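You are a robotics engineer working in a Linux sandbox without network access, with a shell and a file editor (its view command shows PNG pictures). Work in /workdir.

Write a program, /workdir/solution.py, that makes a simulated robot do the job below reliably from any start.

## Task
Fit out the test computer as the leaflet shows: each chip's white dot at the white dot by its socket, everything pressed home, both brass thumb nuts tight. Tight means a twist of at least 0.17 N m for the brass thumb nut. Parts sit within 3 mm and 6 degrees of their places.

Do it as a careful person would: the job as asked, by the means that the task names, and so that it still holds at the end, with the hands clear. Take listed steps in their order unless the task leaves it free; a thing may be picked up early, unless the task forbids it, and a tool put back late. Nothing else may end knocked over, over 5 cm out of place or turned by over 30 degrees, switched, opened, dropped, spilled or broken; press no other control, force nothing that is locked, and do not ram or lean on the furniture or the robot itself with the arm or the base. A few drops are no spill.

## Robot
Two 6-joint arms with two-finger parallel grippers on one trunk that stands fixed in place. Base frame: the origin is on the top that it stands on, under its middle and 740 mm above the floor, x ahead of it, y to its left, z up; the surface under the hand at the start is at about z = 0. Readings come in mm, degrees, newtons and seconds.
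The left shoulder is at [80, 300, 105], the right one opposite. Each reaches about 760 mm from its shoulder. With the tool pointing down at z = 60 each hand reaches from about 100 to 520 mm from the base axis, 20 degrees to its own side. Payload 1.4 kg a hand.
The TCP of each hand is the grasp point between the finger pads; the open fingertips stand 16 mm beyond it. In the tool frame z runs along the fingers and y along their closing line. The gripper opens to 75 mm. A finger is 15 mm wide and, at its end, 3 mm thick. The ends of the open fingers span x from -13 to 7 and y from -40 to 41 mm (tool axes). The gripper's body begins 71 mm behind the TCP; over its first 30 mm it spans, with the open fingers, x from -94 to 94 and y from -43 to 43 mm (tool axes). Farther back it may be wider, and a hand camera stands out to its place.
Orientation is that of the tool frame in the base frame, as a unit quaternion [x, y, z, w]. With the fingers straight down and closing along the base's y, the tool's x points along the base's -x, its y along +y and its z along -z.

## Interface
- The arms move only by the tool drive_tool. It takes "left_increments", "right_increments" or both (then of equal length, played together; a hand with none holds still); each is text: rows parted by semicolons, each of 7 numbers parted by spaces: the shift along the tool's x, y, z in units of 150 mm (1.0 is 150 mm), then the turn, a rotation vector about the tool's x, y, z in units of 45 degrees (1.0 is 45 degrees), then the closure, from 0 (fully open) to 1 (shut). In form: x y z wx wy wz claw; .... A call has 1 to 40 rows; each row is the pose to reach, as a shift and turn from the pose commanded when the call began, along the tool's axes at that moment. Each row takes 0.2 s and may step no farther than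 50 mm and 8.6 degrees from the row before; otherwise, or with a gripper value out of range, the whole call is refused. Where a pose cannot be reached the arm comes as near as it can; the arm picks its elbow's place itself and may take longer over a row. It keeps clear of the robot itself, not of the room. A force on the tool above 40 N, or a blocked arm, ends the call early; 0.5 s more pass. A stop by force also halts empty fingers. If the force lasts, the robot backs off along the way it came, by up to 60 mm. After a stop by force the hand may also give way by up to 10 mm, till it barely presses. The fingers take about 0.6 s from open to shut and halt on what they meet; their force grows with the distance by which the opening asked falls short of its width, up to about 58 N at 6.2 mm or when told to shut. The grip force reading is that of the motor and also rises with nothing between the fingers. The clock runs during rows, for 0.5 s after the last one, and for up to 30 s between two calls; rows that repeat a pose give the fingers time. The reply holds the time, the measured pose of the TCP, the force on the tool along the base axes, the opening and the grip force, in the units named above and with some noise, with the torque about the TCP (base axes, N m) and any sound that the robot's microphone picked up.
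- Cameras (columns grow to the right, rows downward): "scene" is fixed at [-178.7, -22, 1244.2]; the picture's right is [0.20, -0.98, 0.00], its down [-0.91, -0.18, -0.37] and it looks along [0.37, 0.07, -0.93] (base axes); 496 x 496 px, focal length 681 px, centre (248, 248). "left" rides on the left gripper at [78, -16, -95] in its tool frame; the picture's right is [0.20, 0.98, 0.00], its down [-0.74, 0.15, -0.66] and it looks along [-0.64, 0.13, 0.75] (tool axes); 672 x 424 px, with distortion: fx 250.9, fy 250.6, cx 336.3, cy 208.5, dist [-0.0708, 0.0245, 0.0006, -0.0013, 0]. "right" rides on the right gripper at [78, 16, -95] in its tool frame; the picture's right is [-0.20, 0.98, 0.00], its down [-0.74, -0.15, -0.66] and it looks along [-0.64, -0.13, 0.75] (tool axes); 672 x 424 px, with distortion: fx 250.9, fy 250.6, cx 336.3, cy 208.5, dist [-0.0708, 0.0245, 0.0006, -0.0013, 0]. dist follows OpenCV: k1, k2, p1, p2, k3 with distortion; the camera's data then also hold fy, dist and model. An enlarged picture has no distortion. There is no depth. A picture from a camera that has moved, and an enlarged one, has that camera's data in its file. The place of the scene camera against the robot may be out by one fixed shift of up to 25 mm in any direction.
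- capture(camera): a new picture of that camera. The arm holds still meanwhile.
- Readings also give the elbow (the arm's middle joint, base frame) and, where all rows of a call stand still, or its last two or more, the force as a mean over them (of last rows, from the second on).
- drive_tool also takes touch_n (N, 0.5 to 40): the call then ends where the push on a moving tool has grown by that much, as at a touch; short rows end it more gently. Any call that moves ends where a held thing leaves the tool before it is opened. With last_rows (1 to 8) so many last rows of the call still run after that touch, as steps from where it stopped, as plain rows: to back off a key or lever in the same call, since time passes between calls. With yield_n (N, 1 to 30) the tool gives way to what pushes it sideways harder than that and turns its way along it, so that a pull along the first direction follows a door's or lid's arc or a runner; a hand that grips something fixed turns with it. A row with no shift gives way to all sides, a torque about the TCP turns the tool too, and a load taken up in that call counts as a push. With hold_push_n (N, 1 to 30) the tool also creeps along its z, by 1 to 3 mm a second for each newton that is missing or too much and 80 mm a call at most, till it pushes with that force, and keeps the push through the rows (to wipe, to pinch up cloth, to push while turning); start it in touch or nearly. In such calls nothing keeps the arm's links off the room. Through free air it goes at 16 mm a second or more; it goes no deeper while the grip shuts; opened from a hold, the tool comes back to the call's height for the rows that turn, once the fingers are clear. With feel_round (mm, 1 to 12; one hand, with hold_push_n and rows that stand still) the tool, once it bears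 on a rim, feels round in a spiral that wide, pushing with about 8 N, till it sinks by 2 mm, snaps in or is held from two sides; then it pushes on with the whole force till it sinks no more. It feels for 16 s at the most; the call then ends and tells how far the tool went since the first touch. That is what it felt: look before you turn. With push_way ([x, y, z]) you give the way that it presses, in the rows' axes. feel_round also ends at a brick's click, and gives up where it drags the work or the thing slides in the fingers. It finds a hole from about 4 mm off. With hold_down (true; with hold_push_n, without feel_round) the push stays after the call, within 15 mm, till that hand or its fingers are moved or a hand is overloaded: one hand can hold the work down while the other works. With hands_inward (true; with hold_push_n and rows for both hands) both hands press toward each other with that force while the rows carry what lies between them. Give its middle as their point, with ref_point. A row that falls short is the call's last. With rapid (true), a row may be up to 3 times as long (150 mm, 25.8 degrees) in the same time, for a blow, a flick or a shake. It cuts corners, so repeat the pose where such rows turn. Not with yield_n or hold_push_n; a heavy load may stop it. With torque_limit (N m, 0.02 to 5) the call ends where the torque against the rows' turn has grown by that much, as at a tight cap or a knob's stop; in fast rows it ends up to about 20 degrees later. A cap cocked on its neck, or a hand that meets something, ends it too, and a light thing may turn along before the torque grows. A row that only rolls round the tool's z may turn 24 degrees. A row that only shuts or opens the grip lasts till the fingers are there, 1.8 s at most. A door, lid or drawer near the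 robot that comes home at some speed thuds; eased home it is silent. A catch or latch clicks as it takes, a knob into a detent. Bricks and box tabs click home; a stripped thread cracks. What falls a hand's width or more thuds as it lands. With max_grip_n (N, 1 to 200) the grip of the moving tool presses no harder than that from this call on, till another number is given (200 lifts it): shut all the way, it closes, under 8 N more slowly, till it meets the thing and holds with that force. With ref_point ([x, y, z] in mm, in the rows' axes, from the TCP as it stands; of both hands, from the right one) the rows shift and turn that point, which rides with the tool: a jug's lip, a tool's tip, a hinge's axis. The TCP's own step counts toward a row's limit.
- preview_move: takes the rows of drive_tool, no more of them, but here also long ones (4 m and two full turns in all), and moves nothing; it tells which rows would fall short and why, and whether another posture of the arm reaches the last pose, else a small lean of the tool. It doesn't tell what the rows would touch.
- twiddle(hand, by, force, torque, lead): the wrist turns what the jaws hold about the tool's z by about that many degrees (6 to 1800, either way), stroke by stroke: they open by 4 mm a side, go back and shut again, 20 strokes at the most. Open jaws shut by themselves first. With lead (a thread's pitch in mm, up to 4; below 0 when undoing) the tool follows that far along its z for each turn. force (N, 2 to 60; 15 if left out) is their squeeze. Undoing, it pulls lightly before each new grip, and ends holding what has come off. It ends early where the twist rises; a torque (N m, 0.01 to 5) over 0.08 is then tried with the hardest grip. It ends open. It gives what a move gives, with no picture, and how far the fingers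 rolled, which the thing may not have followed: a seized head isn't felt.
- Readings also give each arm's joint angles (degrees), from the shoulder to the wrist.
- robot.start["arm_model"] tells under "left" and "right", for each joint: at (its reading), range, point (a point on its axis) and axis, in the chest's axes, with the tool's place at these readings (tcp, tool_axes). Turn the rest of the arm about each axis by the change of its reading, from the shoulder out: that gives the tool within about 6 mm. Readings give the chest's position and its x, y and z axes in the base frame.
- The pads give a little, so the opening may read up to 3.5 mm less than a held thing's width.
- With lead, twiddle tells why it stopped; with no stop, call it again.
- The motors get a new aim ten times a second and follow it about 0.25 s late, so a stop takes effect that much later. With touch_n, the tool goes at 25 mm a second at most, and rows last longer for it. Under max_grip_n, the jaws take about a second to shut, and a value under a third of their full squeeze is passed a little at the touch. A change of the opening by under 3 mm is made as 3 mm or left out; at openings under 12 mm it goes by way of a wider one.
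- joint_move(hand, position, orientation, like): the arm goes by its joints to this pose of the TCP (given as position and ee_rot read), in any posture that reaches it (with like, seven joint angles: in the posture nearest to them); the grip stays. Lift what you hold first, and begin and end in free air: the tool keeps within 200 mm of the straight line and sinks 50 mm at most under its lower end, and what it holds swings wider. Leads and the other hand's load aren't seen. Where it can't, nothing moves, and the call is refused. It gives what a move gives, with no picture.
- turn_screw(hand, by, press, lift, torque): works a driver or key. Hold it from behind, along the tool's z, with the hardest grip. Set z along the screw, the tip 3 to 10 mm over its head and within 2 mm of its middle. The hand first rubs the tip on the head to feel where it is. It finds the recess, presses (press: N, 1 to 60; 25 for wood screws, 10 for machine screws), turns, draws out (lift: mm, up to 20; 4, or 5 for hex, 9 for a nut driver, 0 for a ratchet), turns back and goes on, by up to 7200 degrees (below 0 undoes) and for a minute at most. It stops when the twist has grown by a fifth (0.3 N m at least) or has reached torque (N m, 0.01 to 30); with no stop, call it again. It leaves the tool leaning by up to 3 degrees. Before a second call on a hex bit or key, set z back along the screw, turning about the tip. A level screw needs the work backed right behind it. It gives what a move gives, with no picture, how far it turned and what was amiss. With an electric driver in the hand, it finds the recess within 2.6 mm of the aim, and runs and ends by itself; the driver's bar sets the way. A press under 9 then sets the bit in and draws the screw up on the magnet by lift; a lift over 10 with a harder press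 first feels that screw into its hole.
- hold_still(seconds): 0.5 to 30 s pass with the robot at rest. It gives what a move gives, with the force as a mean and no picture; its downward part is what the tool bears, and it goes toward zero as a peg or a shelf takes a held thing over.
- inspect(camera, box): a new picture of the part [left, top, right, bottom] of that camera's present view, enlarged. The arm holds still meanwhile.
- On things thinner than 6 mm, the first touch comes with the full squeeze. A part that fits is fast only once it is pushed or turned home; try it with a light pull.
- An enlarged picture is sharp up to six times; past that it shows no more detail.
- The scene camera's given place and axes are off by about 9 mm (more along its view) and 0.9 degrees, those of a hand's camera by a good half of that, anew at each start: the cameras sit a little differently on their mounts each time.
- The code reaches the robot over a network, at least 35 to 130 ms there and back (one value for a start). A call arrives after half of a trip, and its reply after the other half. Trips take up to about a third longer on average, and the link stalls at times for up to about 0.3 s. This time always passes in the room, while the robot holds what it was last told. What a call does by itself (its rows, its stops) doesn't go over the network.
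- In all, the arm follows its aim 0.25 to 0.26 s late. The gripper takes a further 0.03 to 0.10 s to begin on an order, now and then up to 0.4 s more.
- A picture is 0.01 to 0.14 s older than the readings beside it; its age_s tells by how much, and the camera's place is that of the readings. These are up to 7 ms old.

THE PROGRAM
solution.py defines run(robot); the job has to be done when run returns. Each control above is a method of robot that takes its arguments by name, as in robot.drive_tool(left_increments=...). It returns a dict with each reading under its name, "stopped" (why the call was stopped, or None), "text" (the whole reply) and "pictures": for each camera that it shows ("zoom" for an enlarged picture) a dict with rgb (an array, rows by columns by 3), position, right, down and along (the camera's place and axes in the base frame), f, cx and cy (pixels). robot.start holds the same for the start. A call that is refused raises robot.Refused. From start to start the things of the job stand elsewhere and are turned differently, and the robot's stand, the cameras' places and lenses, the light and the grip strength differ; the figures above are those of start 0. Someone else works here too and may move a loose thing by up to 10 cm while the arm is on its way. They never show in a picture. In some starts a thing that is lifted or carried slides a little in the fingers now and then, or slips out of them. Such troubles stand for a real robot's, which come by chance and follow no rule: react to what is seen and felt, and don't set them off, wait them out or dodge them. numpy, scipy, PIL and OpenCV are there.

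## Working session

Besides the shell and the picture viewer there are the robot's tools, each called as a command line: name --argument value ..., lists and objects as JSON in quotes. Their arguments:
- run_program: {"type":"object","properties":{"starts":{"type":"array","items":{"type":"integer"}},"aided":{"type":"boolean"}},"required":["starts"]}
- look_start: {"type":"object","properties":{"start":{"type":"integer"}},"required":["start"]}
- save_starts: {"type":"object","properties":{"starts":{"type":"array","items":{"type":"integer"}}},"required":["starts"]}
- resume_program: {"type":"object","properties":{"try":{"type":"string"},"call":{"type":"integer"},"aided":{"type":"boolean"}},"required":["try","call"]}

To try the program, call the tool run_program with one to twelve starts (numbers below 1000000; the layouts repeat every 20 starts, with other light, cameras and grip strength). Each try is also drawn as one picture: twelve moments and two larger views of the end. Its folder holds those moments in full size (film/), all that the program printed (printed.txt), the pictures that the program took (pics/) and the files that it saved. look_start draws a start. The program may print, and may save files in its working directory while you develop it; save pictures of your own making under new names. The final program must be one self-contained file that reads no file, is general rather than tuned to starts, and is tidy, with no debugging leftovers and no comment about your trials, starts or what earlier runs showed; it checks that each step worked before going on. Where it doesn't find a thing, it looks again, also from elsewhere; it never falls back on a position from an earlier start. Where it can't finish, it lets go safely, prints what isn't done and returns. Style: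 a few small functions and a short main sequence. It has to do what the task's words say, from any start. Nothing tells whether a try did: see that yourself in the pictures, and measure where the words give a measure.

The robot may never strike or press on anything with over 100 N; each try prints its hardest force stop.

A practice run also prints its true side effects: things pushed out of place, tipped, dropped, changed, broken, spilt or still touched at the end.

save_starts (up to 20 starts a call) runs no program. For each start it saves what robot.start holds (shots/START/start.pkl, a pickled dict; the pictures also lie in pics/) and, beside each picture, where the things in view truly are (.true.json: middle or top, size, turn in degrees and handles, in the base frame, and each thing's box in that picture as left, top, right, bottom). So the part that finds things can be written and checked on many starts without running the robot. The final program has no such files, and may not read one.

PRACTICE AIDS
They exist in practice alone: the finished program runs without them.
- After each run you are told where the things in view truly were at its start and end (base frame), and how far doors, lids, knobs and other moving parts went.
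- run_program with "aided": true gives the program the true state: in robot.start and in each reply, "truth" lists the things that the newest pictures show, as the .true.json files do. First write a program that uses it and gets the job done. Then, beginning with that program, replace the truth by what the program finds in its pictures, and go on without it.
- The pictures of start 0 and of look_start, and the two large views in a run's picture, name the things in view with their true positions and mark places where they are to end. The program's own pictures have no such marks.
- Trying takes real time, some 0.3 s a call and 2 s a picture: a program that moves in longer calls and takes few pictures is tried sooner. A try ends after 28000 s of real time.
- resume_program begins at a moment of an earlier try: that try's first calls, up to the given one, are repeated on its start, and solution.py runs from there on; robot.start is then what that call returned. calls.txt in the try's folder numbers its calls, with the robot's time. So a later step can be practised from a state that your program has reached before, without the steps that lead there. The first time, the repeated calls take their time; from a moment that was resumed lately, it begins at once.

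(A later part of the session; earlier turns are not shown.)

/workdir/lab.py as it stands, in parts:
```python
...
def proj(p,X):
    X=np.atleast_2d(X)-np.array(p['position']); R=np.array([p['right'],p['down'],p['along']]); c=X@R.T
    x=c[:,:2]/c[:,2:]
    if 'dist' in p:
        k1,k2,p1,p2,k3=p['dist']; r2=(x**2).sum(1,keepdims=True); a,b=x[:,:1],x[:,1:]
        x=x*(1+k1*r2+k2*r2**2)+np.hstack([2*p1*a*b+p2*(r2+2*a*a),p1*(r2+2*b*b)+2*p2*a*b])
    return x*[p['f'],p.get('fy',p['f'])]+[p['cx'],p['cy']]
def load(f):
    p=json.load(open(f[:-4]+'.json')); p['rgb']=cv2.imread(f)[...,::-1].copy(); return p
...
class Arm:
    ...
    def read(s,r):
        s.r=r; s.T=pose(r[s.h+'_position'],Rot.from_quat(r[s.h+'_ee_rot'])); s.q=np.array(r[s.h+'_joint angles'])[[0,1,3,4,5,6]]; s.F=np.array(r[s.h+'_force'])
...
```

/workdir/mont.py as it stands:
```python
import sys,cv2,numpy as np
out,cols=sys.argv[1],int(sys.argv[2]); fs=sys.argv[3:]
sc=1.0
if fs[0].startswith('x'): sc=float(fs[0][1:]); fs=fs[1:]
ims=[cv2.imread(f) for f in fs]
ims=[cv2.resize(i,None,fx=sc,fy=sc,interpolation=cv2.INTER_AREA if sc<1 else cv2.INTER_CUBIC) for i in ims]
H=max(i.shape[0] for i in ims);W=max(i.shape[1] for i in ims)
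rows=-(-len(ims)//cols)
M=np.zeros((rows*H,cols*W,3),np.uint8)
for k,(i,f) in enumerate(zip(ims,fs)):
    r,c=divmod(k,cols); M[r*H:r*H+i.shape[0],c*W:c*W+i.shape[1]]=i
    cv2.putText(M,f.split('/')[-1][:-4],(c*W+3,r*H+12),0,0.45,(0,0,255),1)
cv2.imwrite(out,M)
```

run_program --starts '[6]'

```text
start 6: the program ran to its end; ended at 154 s after 115 calls; force stops 0; side effects: none; picture: runs/007_start6/film.png
truly, at the start (base frame, mm): card clamp bar middle [451.0, 63.0, 4.0], turned 2.0 degrees; processor chip middle [203.0, 226.0, 16.0], turned -93.0 degrees; video chip middle [295.0, 262.0, 16.0], turned 87.0 degrees; test rom chip middle [207.0, 300.0, 16.0], turned 87.0 degrees; test rom chip middle [251.0, 290.0, 16.0], turned -93.0 degrees; clock chip middle [248.0, 222.0, 18.0], turned -93.0 degrees; heat sink middle [459.0, 330.0, 6.0], turned 49.0 degrees; blade fuse middle [147.0, 27.0, 3.0], turned 143.0 degrees; blade fuse middle [151.0, 112.0, 3.0], turned 65.0 degrees; memory module middle [146.0, -208.0, 20.0], turned -89.0 degrees; memory module middle [174.0, -208.0, 20.0], turned -89.0 degrees; memory module middle [202.0, -208.0, 20.0], turned -89.0 degrees; memory module middle [230.0, -208.0, 20.0], turned -89.0 degrees; blue plug-in card middle [300.0, -207.0, 41.0], turned -89.0 degrees; yellow plug-in card middle [334.0, -207.0, 41.0], turned -89.0 degrees; red plug-in card middle [266.0, -207.0, 41.0], turned -89.0 degrees
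truly, at the end (base frame, mm): card clamp bar middle [451.0, 63.0, 4.0], turned 2.0 degrees; processor chip middle [203.0, 226.0, 16.0], turned -93.0 degrees; video chip middle [295.0, 262.0, 16.0], turned 87.0 degrees; test rom chip middle [207.0, 300.0, 16.0], turned 87.0 degrees; test rom chip middle [251.0, 290.0, 16.0], turned -93.0 degrees; clock chip middle [248.0, 222.0, 18.0], turned -93.0 degrees; heat sink middle [459.0, 330.0, 6.0], turned 49.0 degrees; blade fuse middle [147.0, 27.0, 3.0], turned 143.0 degrees; blade fuse middle [151.0, 112.0, 3.0], turned 65.0 degrees; memory module middle [146.0, -208.0, 20.0], turned -89.0 degrees; memory module middle [174.0, -208.0, 20.0], turned -89.0 degrees; memory module middle [202.0, -208.0, 20.0], turned -89.0 degrees; memory module middle [230.0, -208.0, 20.0], turned -89.0 degrees; blue plug-in card middle [300.0, -207.0, 41.0], turned -89.0 degrees; yellow plug-in card middle [334.0, -207.0, 41.0], turned -89.0 degrees; red plug-in card middle [266.0, -207.0, 41.0], turned -89.0 degrees
```

```bash
cd /workdir; cat runs/007_start6/log.txt | tr '\n' ';'; F=(runs/007_start6/pics/*zoom.png); python3 mont.py v/a.png 3 x0.85 ${F[@]:0:12};  python3 mont.py v/b.png 3 x0.85 ${F[@]:12:12}
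```

```text
1 tray;2 tray;3 cpu;4 rom;5 clock;6 video;7 holders;8 sink;9 sink;10 fuse;11 fuse;12 fuse;13 fuseholder;14 socket;15 rack;16 rack;17 rack;STOP None ["right hand out of reach, approached as far as the arm can: row 3 (row 3: the arm would meet the robot's body; short by 17.0 mm and 0.0 degrees)"];18 mem;19 card;20 card;21 memslot;22 nut;STOP stopped in row 1 (left hand): the arm was blocked (forearm on something outside); the commanded pose is now the measured one [];
```

View /workdir/v/a.png

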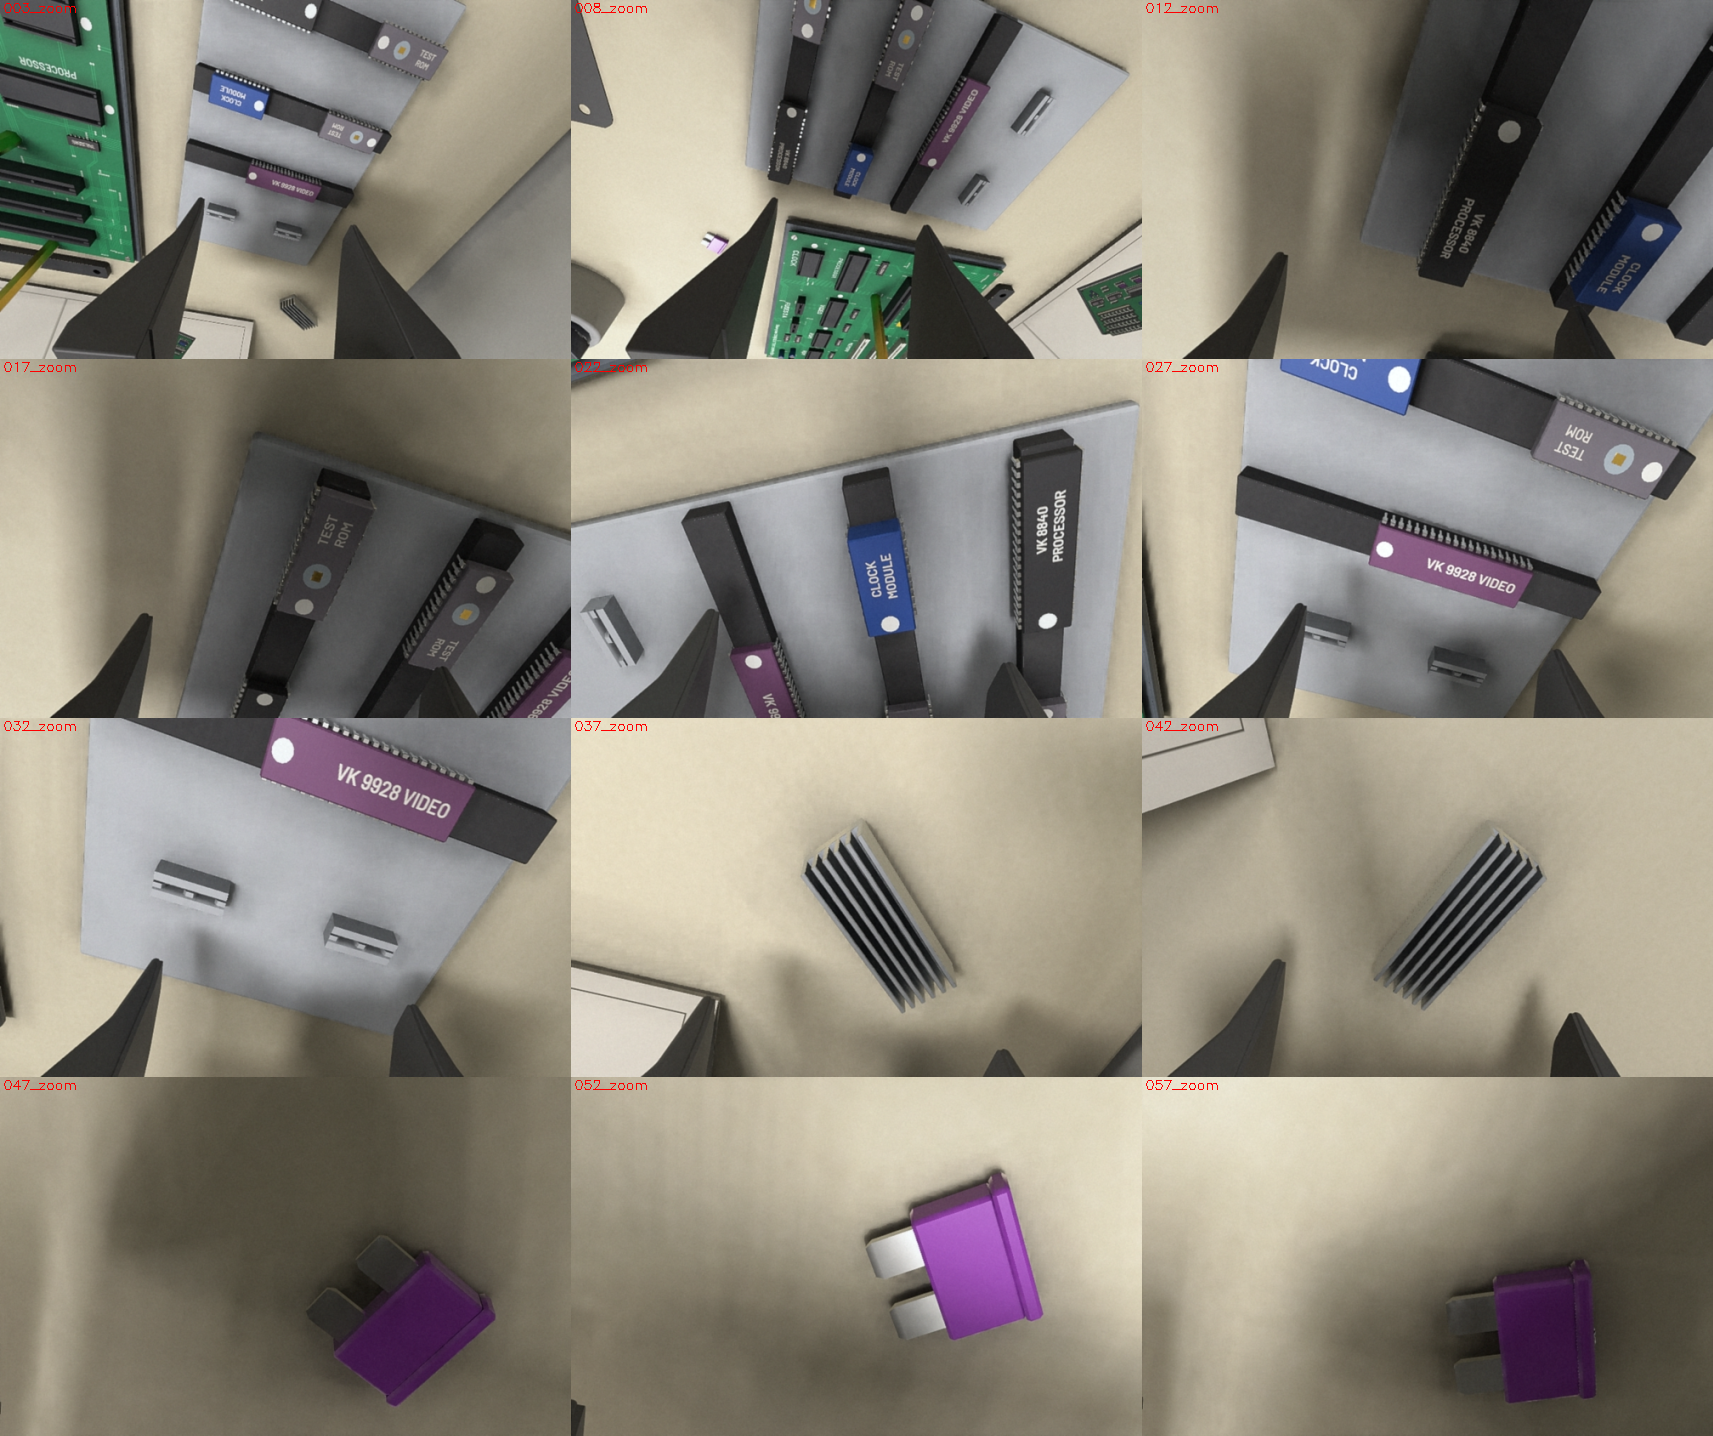

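View /workdir/v/b.png

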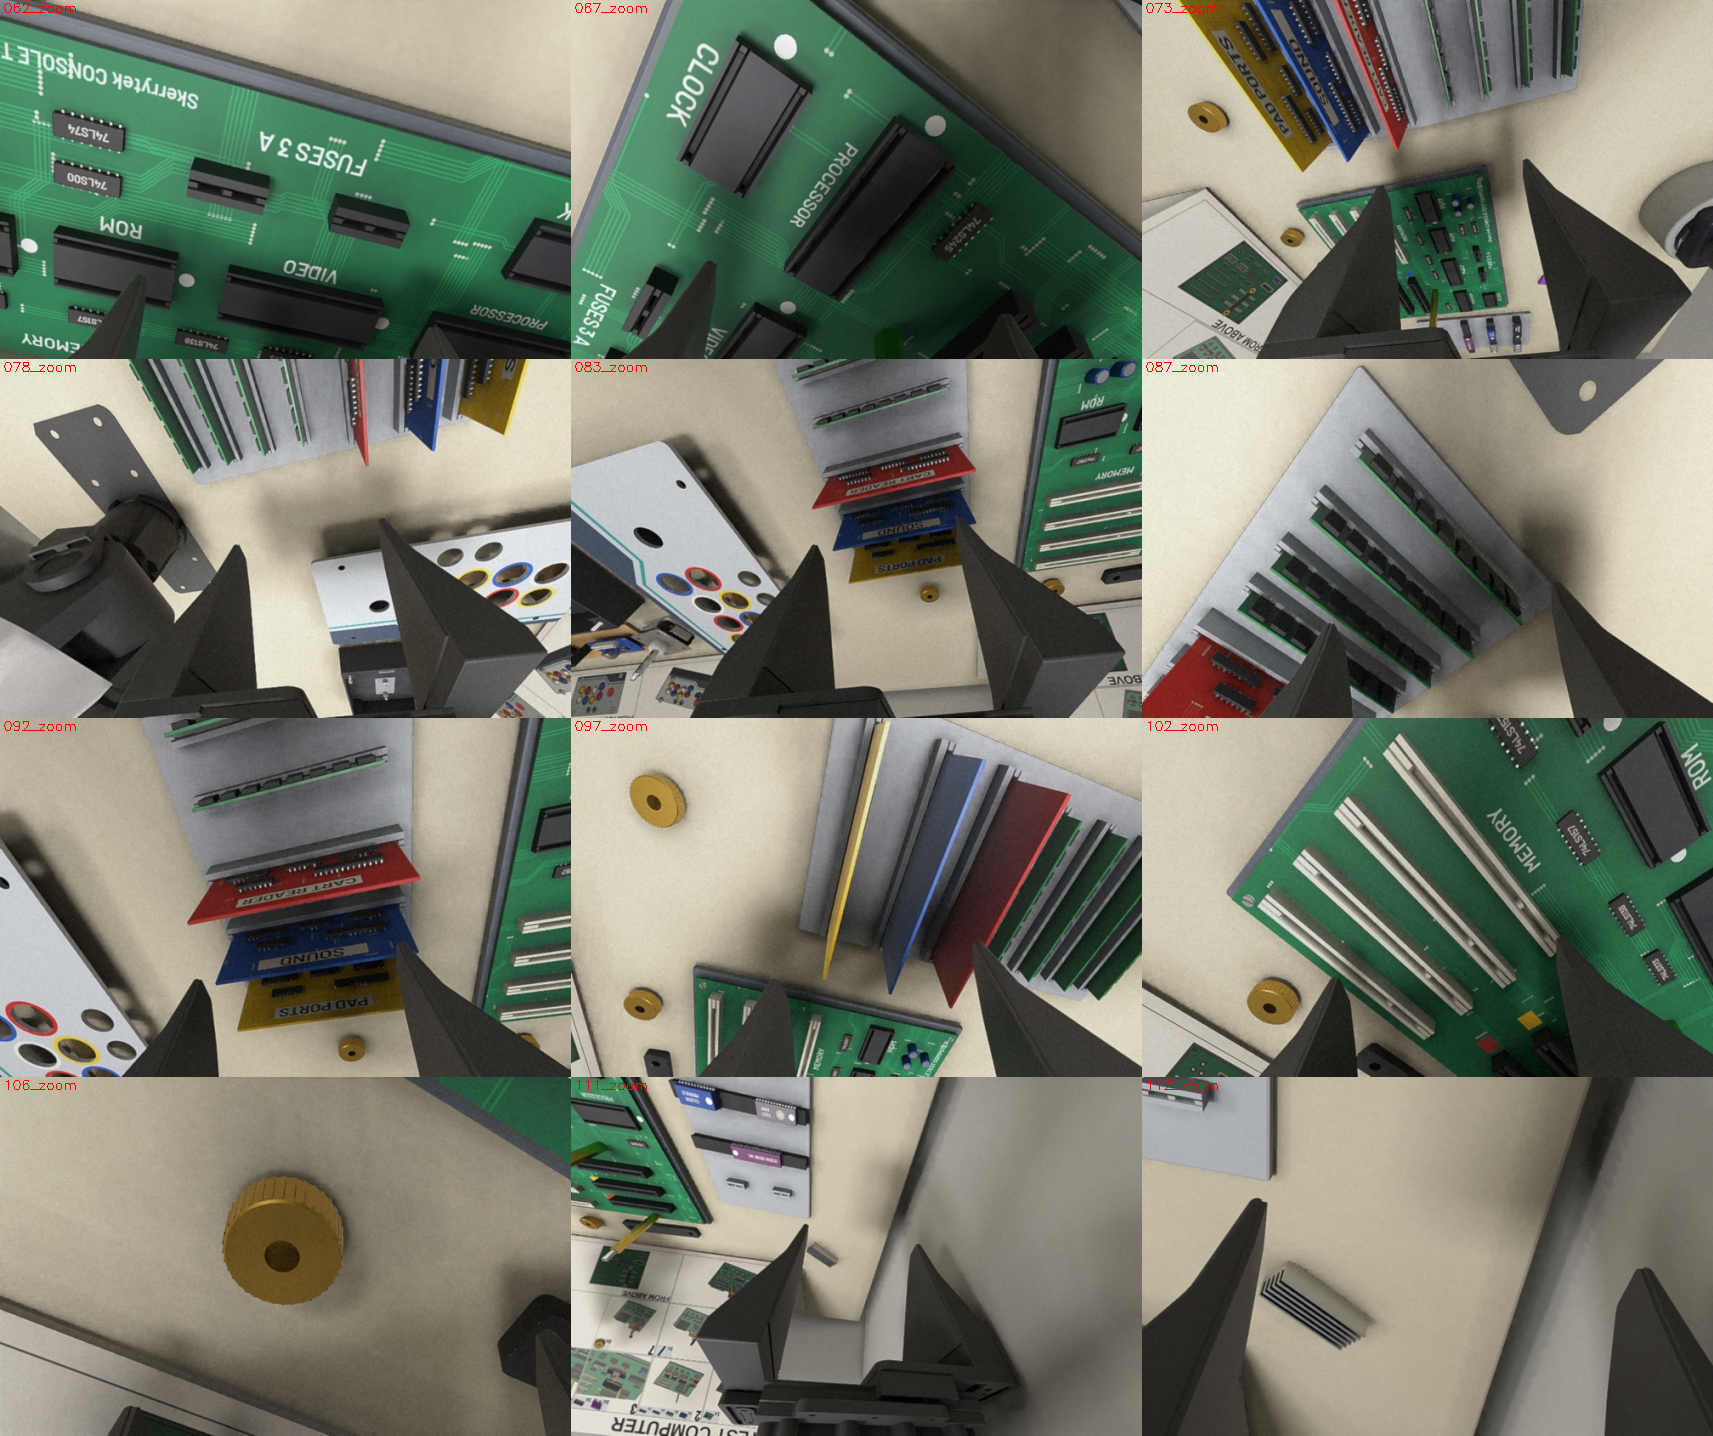

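```bash
cd /workdir; mkdir -p src; cat > src/a_geom.py <<'E'
"""Fits out the test computer: chips, fuses, heat sink, memory, cards, clamp bar and thumb nuts.

Every thing is a small set of coloured convex solids. Poses are found by laying the edges of these
solids over a picture; the same fits calibrate the arms and steer each part into its seat.
Lengths are in mm; poses are 4 x 4 matrices in the base frame, with the table top at z = 0.
"""
import itertools
from dataclasses import dataclass, field

import cv2
import numpy as np
from numpy.linalg import inv, norm
from scipy.optimize import least_squares
from scipy.spatial import ConvexHull
from scipy.spatial.transform import Rotation


# ---------------------------------------------------------------- poses

def pose(at=(0, 0, 0), turn=(0, 0, 0)):
    """The pose with this origin, turned by this rotation vector (degrees)."""
    matrix = np.eye(4)
    matrix[:3, :3] = cv2.Rodrigues(np.radians(np.array(turn, float)))[0]
    matrix[:3, 3] = at
    return matrix


def flat(x, y, z=0.0, yaw=0.0):
    return pose((x, y, z), (0, 0, yaw))


def turn_of(matrix):
    return Rotation.from_matrix(matrix[:3, :3]).as_rotvec(degrees=True)


def heading(vector):
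    return np.degrees(np.arctan2(vector[1], vector[0]))


def carry(matrix, points):
    return np.asarray(points, float) @ matrix[:3, :3].T + matrix[:3, 3]


def gap(a, b):
    """Shift and turn from pose a to pose b, along the base axes."""
    return np.r_[b[:3, 3] - a[:3, 3], turn_of(b @ inv(a))]


def nudged(matrix, step):
    """The pose shifted and turned about its own origin, along the base axes."""
    moved = pose(turn=step[3:]) @ matrix
    moved[:3, 3] = matrix[:3, 3] + step[:3]
    return moved


# ---------------------------------------------------------------- shapes

def box(x, y, low, high, length, width, colour):
    return np.array([(x + i * length / 2, y + j * width / 2, z)
                     for i in (-1, 1) for j in (-1, 1) for z in (low, high)]), colour


def drum(x, y, low, high, across, colour, sides=16):
    angles = np.arange(sides) * 2 * np.pi / sides
    return np.array([(x + across / 2 * np.cos(a), y + across / 2 * np.sin(a), z)
                     for a in angles for z in (low, high)]), colour


class Shape:
    """Convex solids, held as their planes and as points along their edges."""

    def __init__(self, solids, spacing=1.0):
        self.corners = [corners for corners, _ in solids]
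        self.colours = np.array([colour for _, colour in solids], float)
        self.bounds = np.array([(c.min(0), c.max(0)) for c in self.corners])
        self.planes, samples = [], []
        for index, corners in enumerate(self.corners):
            hull = ConvexHull(corners)
            self.planes.append(np.unique(hull.equations.round(5), axis=0))
            for facet, side in np.argwhere(hull.neighbors > np.arange(len(hull.neighbors))[:, None]):
                one, other = hull.equations[[facet, hull.neighbors[facet, side]]]
                if one[:3] @ other[:3] < 0.9999:
                    a, b = corners[np.delete(hull.simplices[facet], side)]
                    count = int(norm(b - a) / spacing + 0.6)
                    samples += [np.r_[a + (b - a) * (k + 0.5) / count, (b - a) / norm(b - a), one, other, index]
                                for k in range(count)]
        samples = np.random.default_rng(0).permutation(samples)
        self.points, self.tangents, self.faces = samples[:, :3], samples[:, 3:6], samples[:, 6:14].reshape(-1, 2, 4)
        self.owner = samples[:, 14].astype(int)


@dataclass(eq=False)
class Thing:
    shape: Shape
    pose: np.ndarray
E
cat > src/c_vision.py <<'E'


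# ---------------------------------------------------------------- seeing

class Picture:
    """A picture without distortion, with the pose of its camera (x right, y down, z along the view)."""

    def __init__(self, data):
        self.rgb, self.f = data["rgb"], data["f"]
        self.centre = np.array([data["cx"], data["cy"]]) - 0.5
        self.size = np.array(self.rgb.shape[1::-1])
        self.pose = pose(data["position"])
        self.pose[:3, :3] = Rotation.from_matrix(np.array([data["right"], data["down"], data["along"]]).T).as_matrix()
        self.log = np.log(cv2.GaussianBlur(self.rgb.astype(np.float32), (0, 0), 0.8) + DARK)

    def pixels(self, points):
        local = carry(inv(self.pose), points)
        return self.f * local[..., :2] / np.maximum(local[..., 2:], 1) + self.centre

    def rays(self, pixels):
        return np.c_[(pixels - self.centre) / self.f, np.ones(len(pixels))] @ self.pose[:3, :3].T

    def holds(self, pixels, margin=3):
        return np.all((pixels > margin) & (pixels < self.size - margin), axis=-1)


DARK = 20.0


def cast(picture, pixels, things):
    """Depth, expected colour and number of the thing that shows at each pixel (-1 for the table)."""
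    rays, eye = picture.rays(pixels), picture.pose[:3, 3]
    depth, colour, seen = np.full(len(rays), 1e4), np.tile(np.array(TABLE, float), (len(rays), 1)), np.full(len(rays), -1)
    for number, thing in enumerate(things):
        shape, local, origin = thing.shape, rays @ thing.pose[:3, :3], carry(inv(thing.pose), eye)
        middles, radii = shape.bounds.mean(1) - origin, norm(np.ptp(shape.bounds, axis=1), axis=1) / 2
        near = (middles @ local.T) ** 2 >= np.outer((middles ** 2).sum(1) - radii ** 2, (local ** 2).sum(1))
        for index in np.flatnonzero(near.any(1)):
            rows, planes = np.flatnonzero(near[index]), shape.planes[index]
            slope = local[rows] @ planes[:, :3].T + 1e-12
            reach = -(planes[:, :3] @ origin + planes[:, 3]) / slope
            enter = np.where(slope < 0, reach, -np.inf)
            first, face = enter.max(1), enter.argmax(1)
            hit = (first > 0) & (first < np.where(slope > 0, reach, np.inf).min(1)) & (first < depth[rows])
            light = 0.55 + 0.45 * np.clip(planes[face[hit], :3] @ thing.pose[2, :3], 0, 1)
            depth[rows[hit]], seen[rows[hit]] = first[hit], number
            colour[rows[hit]] = shape.colours[index] * light[:, None]
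    return depth, colour, seen


@dataclass
class Edges:
    """Edge points that ought to show: place, direction, and the log colours on their two sides."""
    points: np.ndarray
    tangents: np.ndarray
    before: np.ndarray
    after: np.ndarray
    source: np.ndarray


def across(picture, points, tangents):
    pixels = picture.pixels(points)
    along = picture.pixels(points + 0.1 * tangents) - pixels
    return pixels, along[:, ::-1] * [1, -1] / (norm(along, axis=1, keepdims=True) + 1e-9)


def visible_edges(picture, things, others, most=700):
    points, tangents, source = [], [], []
    for number, thing in enumerate(things):
        shape, eye = thing.shape, carry(inv(thing.pose), picture.pose[:3, 3])
        placed = carry(thing.pose, shape.points)
        rows = np.flatnonzero(((shape.faces @ np.r_[eye, 1]).max(1) > 0) & picture.holds(picture.pixels(placed), 6))
        points.append(placed[rows])
        tangents.append(shape.tangents[rows] @ thing.pose[:3, :3].T)
        source.append(np.c_[np.full(len(rows), number), rows])
    keep = slice(None, None, sum(map(len, points)) // (3 * most) + 1)
    points, tangents, source = (np.concatenate(part)[keep] for part in (points, tangents, source))
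    pixels, normals = across(picture, points, tangents)
    depth, colour, _ = cast(picture, np.concatenate([pixels + k * normals for k in (-2.5, -0.3, 0.3, 2.5)]), things + others)
    depth, colour = depth.reshape(4, -1), np.log(colour + DARK).reshape(4, -1, 3)
    own = carry(inv(picture.pose), points)[:, 2]
    clean = (norm(colour[0] - colour[1], axis=1) < 0.25) & (norm(colour[2] - colour[3], axis=1) < 0.25)
    shown = (depth[1:3].min(0) > own * (1 - 2 / picture.f) - 0.3) & clean & (norm(colour[2] - colour[1], axis=1) > 0.4)
    return Edges(points[shown], tangents[shown], colour[1, shown], colour[2, shown], source[shown])


def hue(log_colour):
    return log_colour - log_colour.mean(-1, keepdims=True)


def edge_evidence(picture, edges, points, tangents, reach):
    """For each edge point: how well each step across it, out to reach pixels, looks like that edge."""
    pixels, normals = across(picture, points, tangents)
    grid = (pixels[:, None] + normals[:, None] * np.arange(-reach - 3, reach + 4)[:, None]).astype(np.float32)
    strip = cv2.remap(picture.log, grid[..., 0], grid[..., 1], cv2.INTER_LINEAR, borderMode=cv2.BORDER_REPLICATE)
    step = edges.after - edges.before
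    size = norm(step, axis=1, keepdims=True)
    slope = np.einsum("nsc,nc->ns", np.exp(strip[:, 3:-1]) - np.exp(strip[:, 1:-3]), step / size)
    jump = np.einsum("nsc,nc->ns", strip[:, 5:-1] - strip[:, 1:-5], step / size)
    wrong = (norm(hue(strip[:, :-6] - edges.before[:, None]), axis=2) ** 2
             + norm(hue(strip[:, 6:] - edges.after[:, None]), axis=2) ** 2)
    left, middle, right = slope[:, :-2], slope[:, 1:-1], slope[:, 2:]
    peak = (middle > left) & (middle >= right) & (middle > 0)
    offset = np.arange(-reach, reach + 1) + (left - right) / np.minimum(2 * (left - 2 * middle + right), -1e-6)
    strength = np.clip(jump / np.minimum(0.5 * size, 0.5), 0, 1) ** 2 * np.exp(-wrong / 0.3) * peak
    return pixels, normals, np.where(peak, offset, 0), strength


def best_shift(picture, edges, reach):
    """The shift in the picture, within reach pixels, at which the most edges are met."""
    _, normals, _, strength = edge_evidence(picture, edges, edges.points, edges.tangents, int(1.5 * reach) + 2)
    strength = cv2.dilate(strength.astype(np.float32), np.ones((1, 3 + 2 * (reach // 12)), np.uint8))
    steps = np.linspace(-reach, reach, min(2 * reach + 1, 25))
    shifts = np.array(list(itertools.product(steps, steps)))
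    columns = np.rint(normals @ shifts.T).astype(int) + strength.shape[1] // 2
    votes = np.take_along_axis(strength, columns, 1).mean(0) * (1 - 0.1 * norm(shifts, axis=1) / reach)
    return shifts[votes.argmax()]


@dataclass
class Fit:
    motion: np.ndarray
    score: float
    count: int
    weight: np.ndarray


def fit(picture, things, others, doubt, frame=None, reach=12):
    """The motion that lays things, as one body, over the picture.

    doubt holds how far they may be off, in mm and degrees along the axes of frame (their first one's pose).
    The score is the share of their edges that are met; weight is the inverse covariance that these give.
    """
    frame = things[0].pose if frame is None else frame
    prior, step, motion = np.diag(1 / np.array(doubt, float) ** 2), np.zeros(6), np.eye(4)
    stages = [r for r in (10, 7, 5) if r < reach] + [4, 3, 3, 2, 2]
    for stage, span in enumerate(stages):
        if stage in (0, len(stages) - 4):
            edges = visible_edges(picture, [Thing(t.shape, motion @ t.pose) for t in things], others)
            if len(edges.points) < 12:
                return Fit(np.eye(4), 0.0, 0, np.zeros((6, 6)))
            base = inv(motion)
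        points, tangents = carry(motion @ base, edges.points), edges.tangents @ (motion @ base)[:3, :3].T
        pixels, normals, offset, strength = edge_evidence(picture, edges, points, tangents, span)
        choice = (strength * np.exp(-0.5 * (offset / (0.7 * span)) ** 2)).argmax(1)[:, None]
        offset, strength = (np.take_along_axis(a, choice, 1)[:, 0] for a in (offset, strength))
        if stage == 0 and reach > 4:
            offset, strength = normals @ best_shift(picture, edges, reach), np.ones(len(offset))
        local = carry(inv(picture.pose), points)
        pull = np.c_[normals, -(normals * local[:, :2]).sum(1) / local[:, 2]] * picture.f / local[:, 2:]
        pull = pull @ picture.pose[:3, :3].T @ frame[:3, :3]
        slopes = np.c_[pull, np.radians(np.cross(carry(inv(frame), points) - step[:3], pull))]
        change = np.zeros(6)
        for _ in range(4):
            miss = offset - slopes @ change
            trust = strength / (1 + (miss / (0.3 * span)) ** 2) ** (1 if span > 3 else 2)
            weight = slopes.T @ (slopes * trust[:, None]) * min(1, 60 / len(miss)) / (0.25 * span) ** 2
            pulled = slopes.T @ (offset * trust) * min(1, 60 / len(miss)) / (0.25 * span) ** 2
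            change = np.linalg.solve(weight + prior, pulled - prior @ step)
        step = step + change
        motion = frame @ pose(step[:3], step[3:]) @ inv(frame)
    fit.last = edges, points, pixels, normals, offset, trust, pull @ frame[:3, :3].T
    return Fit(motion, float(np.mean((strength > 0.2) & (abs(miss) < 1.3))), len(miss), weight)
E
cat > src/b_models.py <<'E'


TABLE, GREEN, BLACK, WHITE = (200, 190, 160), (45, 125, 80), (50, 50, 52), (230, 228, 220)
GREY, BRASS, STEEL, SLATE = (165, 168, 176), (190, 145, 45), (190, 190, 185), (85, 92, 105)
RED, YELLOW, BLUE, VIOLET = (195, 55, 55), (225, 180, 50), (55, 85, 170), (145, 60, 165)

PCB = 9.6
SOCKETS = [(-90, -39, 54.5), (-16.5, -39, 54.5), (46.7, -39, 39), (98.5, -39, 39), (-94, -80, 34)]
BOARD = Shape(
    [box(0, 0, 0, 6, 256, 212, SLATE), box(0, 0, 8, PCB, 250, 206, GREEN)]
    + [box(x, y, PCB, 15.5, length, 20, BLACK) for x, y, length in SOCKETS]
    + [drum(x - length / 2 - 3.4, y, PCB, PCB + 0.1, 5.5, WHITE) for x, y, length in SOCKETS]
    + [box(x, -78, PCB, 19.6, 23, 7, BLACK) for x in (-26.5, 16.5)]
    + [box(69.3, 14.7 + 24.6 * k, PCB, 17.6, 94.5, 7.5, WHITE) for k in range(4)]
    + [box(-56.7, 20.3 + 26.7 * k, PCB, 24.6, 80.5, 9, BLACK) for k in range(3)]
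    + [box(-8.3, 20.3 + 26.7 * k, PCB, PCB + 0.1, 10, 8, colour) for k, colour in enumerate((BLUE, YELLOW, RED))]
    + [box(x, y, PCB, 13, 19.4, 6.5, BLACK) for x, y in
       ((-102, -12.5), (-18.5, -14.4), (14, -14.4), (53, -14.4), (93.5, -14.4), (57, -67.6), (57, -82))]
    + [drum(x, y, PCB, 21, 8, (40, 60, 130)) for x, y in ((90, -69.6), (104.4, -69.6), (97.2, -84))]
    + [drum(-56.7, y, PCB, 85, 11, (120, 115, 35), 6) for y in (-3, 97)]
    + [drum(-56.7, y, 85, 100, 6, STEEL) for y in (-3, 97)], 1.2)
E
cat > core.py <<'E'
import glob,os
exec(''.join(open(f).read() for f in sorted(glob.glob('/workdir/src/[abc]_*.py'))))
import pickle,json,time
np.set_printoptions(precision=2,suppress=True,linewidth=200)
def loadpic(f):
    p=json.load(open(f[:-4]+'.json')); p['rgb']=cv2.imread(f)[...,::-1].copy(); return mkpic(p)
def mkpic(p):
    p=dict(p)
    if 'dist' in p:
        K=np.array([[p['f'],0,p['cx']-.5],[0,p['fy'],p['cy']-.5],[0,0,1]]);K2=K.copy();K2[1,1]=p['f']
        p['rgb']=cv2.undistort(p['rgb'],K,np.array(p['dist']),None,K2)
    return Picture(p)
def overlay(pic,things,others=[],s=1,crop=False):
    im=cv2.resize(pic.rgb[...,::-1],None,fx=s,fy=s,interpolation=cv2.INTER_CUBIC)
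    e=visible_edges(pic,things,others,3000)
    if len(e.points):
        px,n,off,st=edge_evidence(pic,e,e.points,e.tangents,1)
        for (u,v),g in zip(px,st.max(1)):
            u,v=int((u+.5)*s),int((v+.5)*s); im[v:v+1+(s>1),u:u+1+(s>1)]=(0,255,255) if g>0.2 else (0,0,255)
        if crop:
            a=np.maximum((px.min(0)-25)*s,0).astype(int);b=((px.max(0)+25)*s).astype(int); im=im[a[1]:b[1],a[0]:b[0]]
    return im
def sheet(ims,cols,f='v/a.png',size=None):
    if size: ims=[cv2.resize(i,None,fx=min(size[0]/i.shape[1],size[1]/i.shape[0]),fy=min(size[0]/i.shape[1],size[1]/i.shape[0]),interpolation=cv2.INTER_AREA) for i in ims]
    H=max(i.shape[0] for i in ims);W=max(i.shape[1] for i in ims)
    M=np.zeros((-(-len(ims)//cols)*H,cols*W,3),np.uint8)
    for k,i in enumerate(ims):
        r,c=divmod(k,cols); M[r*H:r*H+i.shape[0],c*W:c*W+i.shape[1]]=i
    cv2.imwrite(f,M)
E
cat > t1.py <<'E'
from core import *
am,LOG=pickle.load(open('runs/006_start6/log.pkl','rb'))
B=Thing(BOARD,flat(323.5,36,0,-89.8))
ims=[]
for i,l in enumerate(LOG):
    pic=mkpic(l['pic']); t=time.time(); P0=pic.pose.copy()
    for reach in (30,12,6):
        f=fit(pic,[B],[],(10,10,10,4,4,4),pic.pose,reach); pic.pose=inv(f.motion)@pic.pose
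    if i%3==0: print(i,l['h'],'%.2f %d %.2fs'%(f.score,f.count,time.time()-t),gap(P0,pic.pose))
    if i%14==0: ims.append(overlay(pic,[B]))
sheet(ims,2)
E
python3 t1.py
```

```text
0 left 0.69 780 0.19s [ 3.14 23.77 -7.38 -3.33  1.03  2.9 ]
3 left 0.64 1081 0.19s [-0.67 -0.59  7.94 -1.42  1.39  2.11]
6 left 0.72 678 0.14s [15.27 -0.92  8.1  -2.68  1.14  2.87]
9 left 0.61 828 0.15s [ 3.69 -1.59  7.67 -1.4  -1.71  2.85]
12 left 0.61 983 0.17s [-0.89  2.75 -0.26 -1.77  1.64  2.15]
15 left 0.34 1079 0.16s [-1.56  7.95  8.58 -0.95 -0.36  1.46]
18 left 0.62 799 0.14s [ 1.11 -2.18  8.12 -1.68  0.97  1.95]
21 left 0.78 797 0.13s [-4.7   9.56 -3.56 -0.77  1.06  2.86]
24 left 0.34 975 0.17s [ 6.6   4.94 -5.4  -1.4   1.65  3.29]
27 left 0.67 528 0.10s [12.22 -3.51  7.17 -1.84  0.16  3.08]
30 left 0.63 895 0.15s [ 1.08 -3.16  4.34 -1.71  0.85  2.73]
33 left 0.64 870 0.14s [ 0.61 -3.7   4.18 -1.69  0.76  2.81]
36 left 0.63 870 0.14s [ 0.48 -3.35  3.61 -1.76  0.68  2.57]
39 left 0.63 867 0.14s [ 0.9  -3.58  4.14 -1.77  0.86  2.78]
42 right 0.77 1178 0.21s [12.87  6.33  0.12 -2.06  0.04 -1.43]
45 right 0.69 724 0.15s [ 8.21  9.26  1.45 -3.08 -0.31 -1.4 ]
48 right 0.74 511 0.13s [17.    1.33 -7.89 -2.14  1.14 -1.34]
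51 right 0.59 664 0.13s [ 7.61 12.8   0.59 -3.12 -0.55 -1.09]
54 right 0.35 907 0.17s [  4.31  23.62 -10.23  -1.28  -2.06  -1.66]
57 right 0.37 773 0.16s [27.24 12.05  2.31 -4.1   3.59 -1.87]
60 right 0.28 1158 0.16s [10.48  3.86  0.17 -1.19 -0.32 -3.02]
63 right 0.65 841 0.20s [10.43  9.43  6.63 -3.46  0.25 -1.34]
66 right 0.60 741 0.21s [11.96 11.12  4.7  -3.51  0.49 -1.2 ]
69 right 0.78 1316 0.20s [12.85  5.72 -6.22 -2.65 -0.91 -1.33]
72 right 0.77 1279 0.19s [13.54  5.09 -5.99 -2.63 -0.83 -1.58]
75 right 0.78 1258 0.20s [13.4   4.97 -6.02 -2.48 -0.86 -1.55]
78 right 0.80 1267 0.15s [13.4   5.61 -5.88 -2.71 -0.88 -1.53]
81 right 0.77 1291 0.18s [12.99  5.66 -5.82 -2.55 -0.84 -1.41]
```

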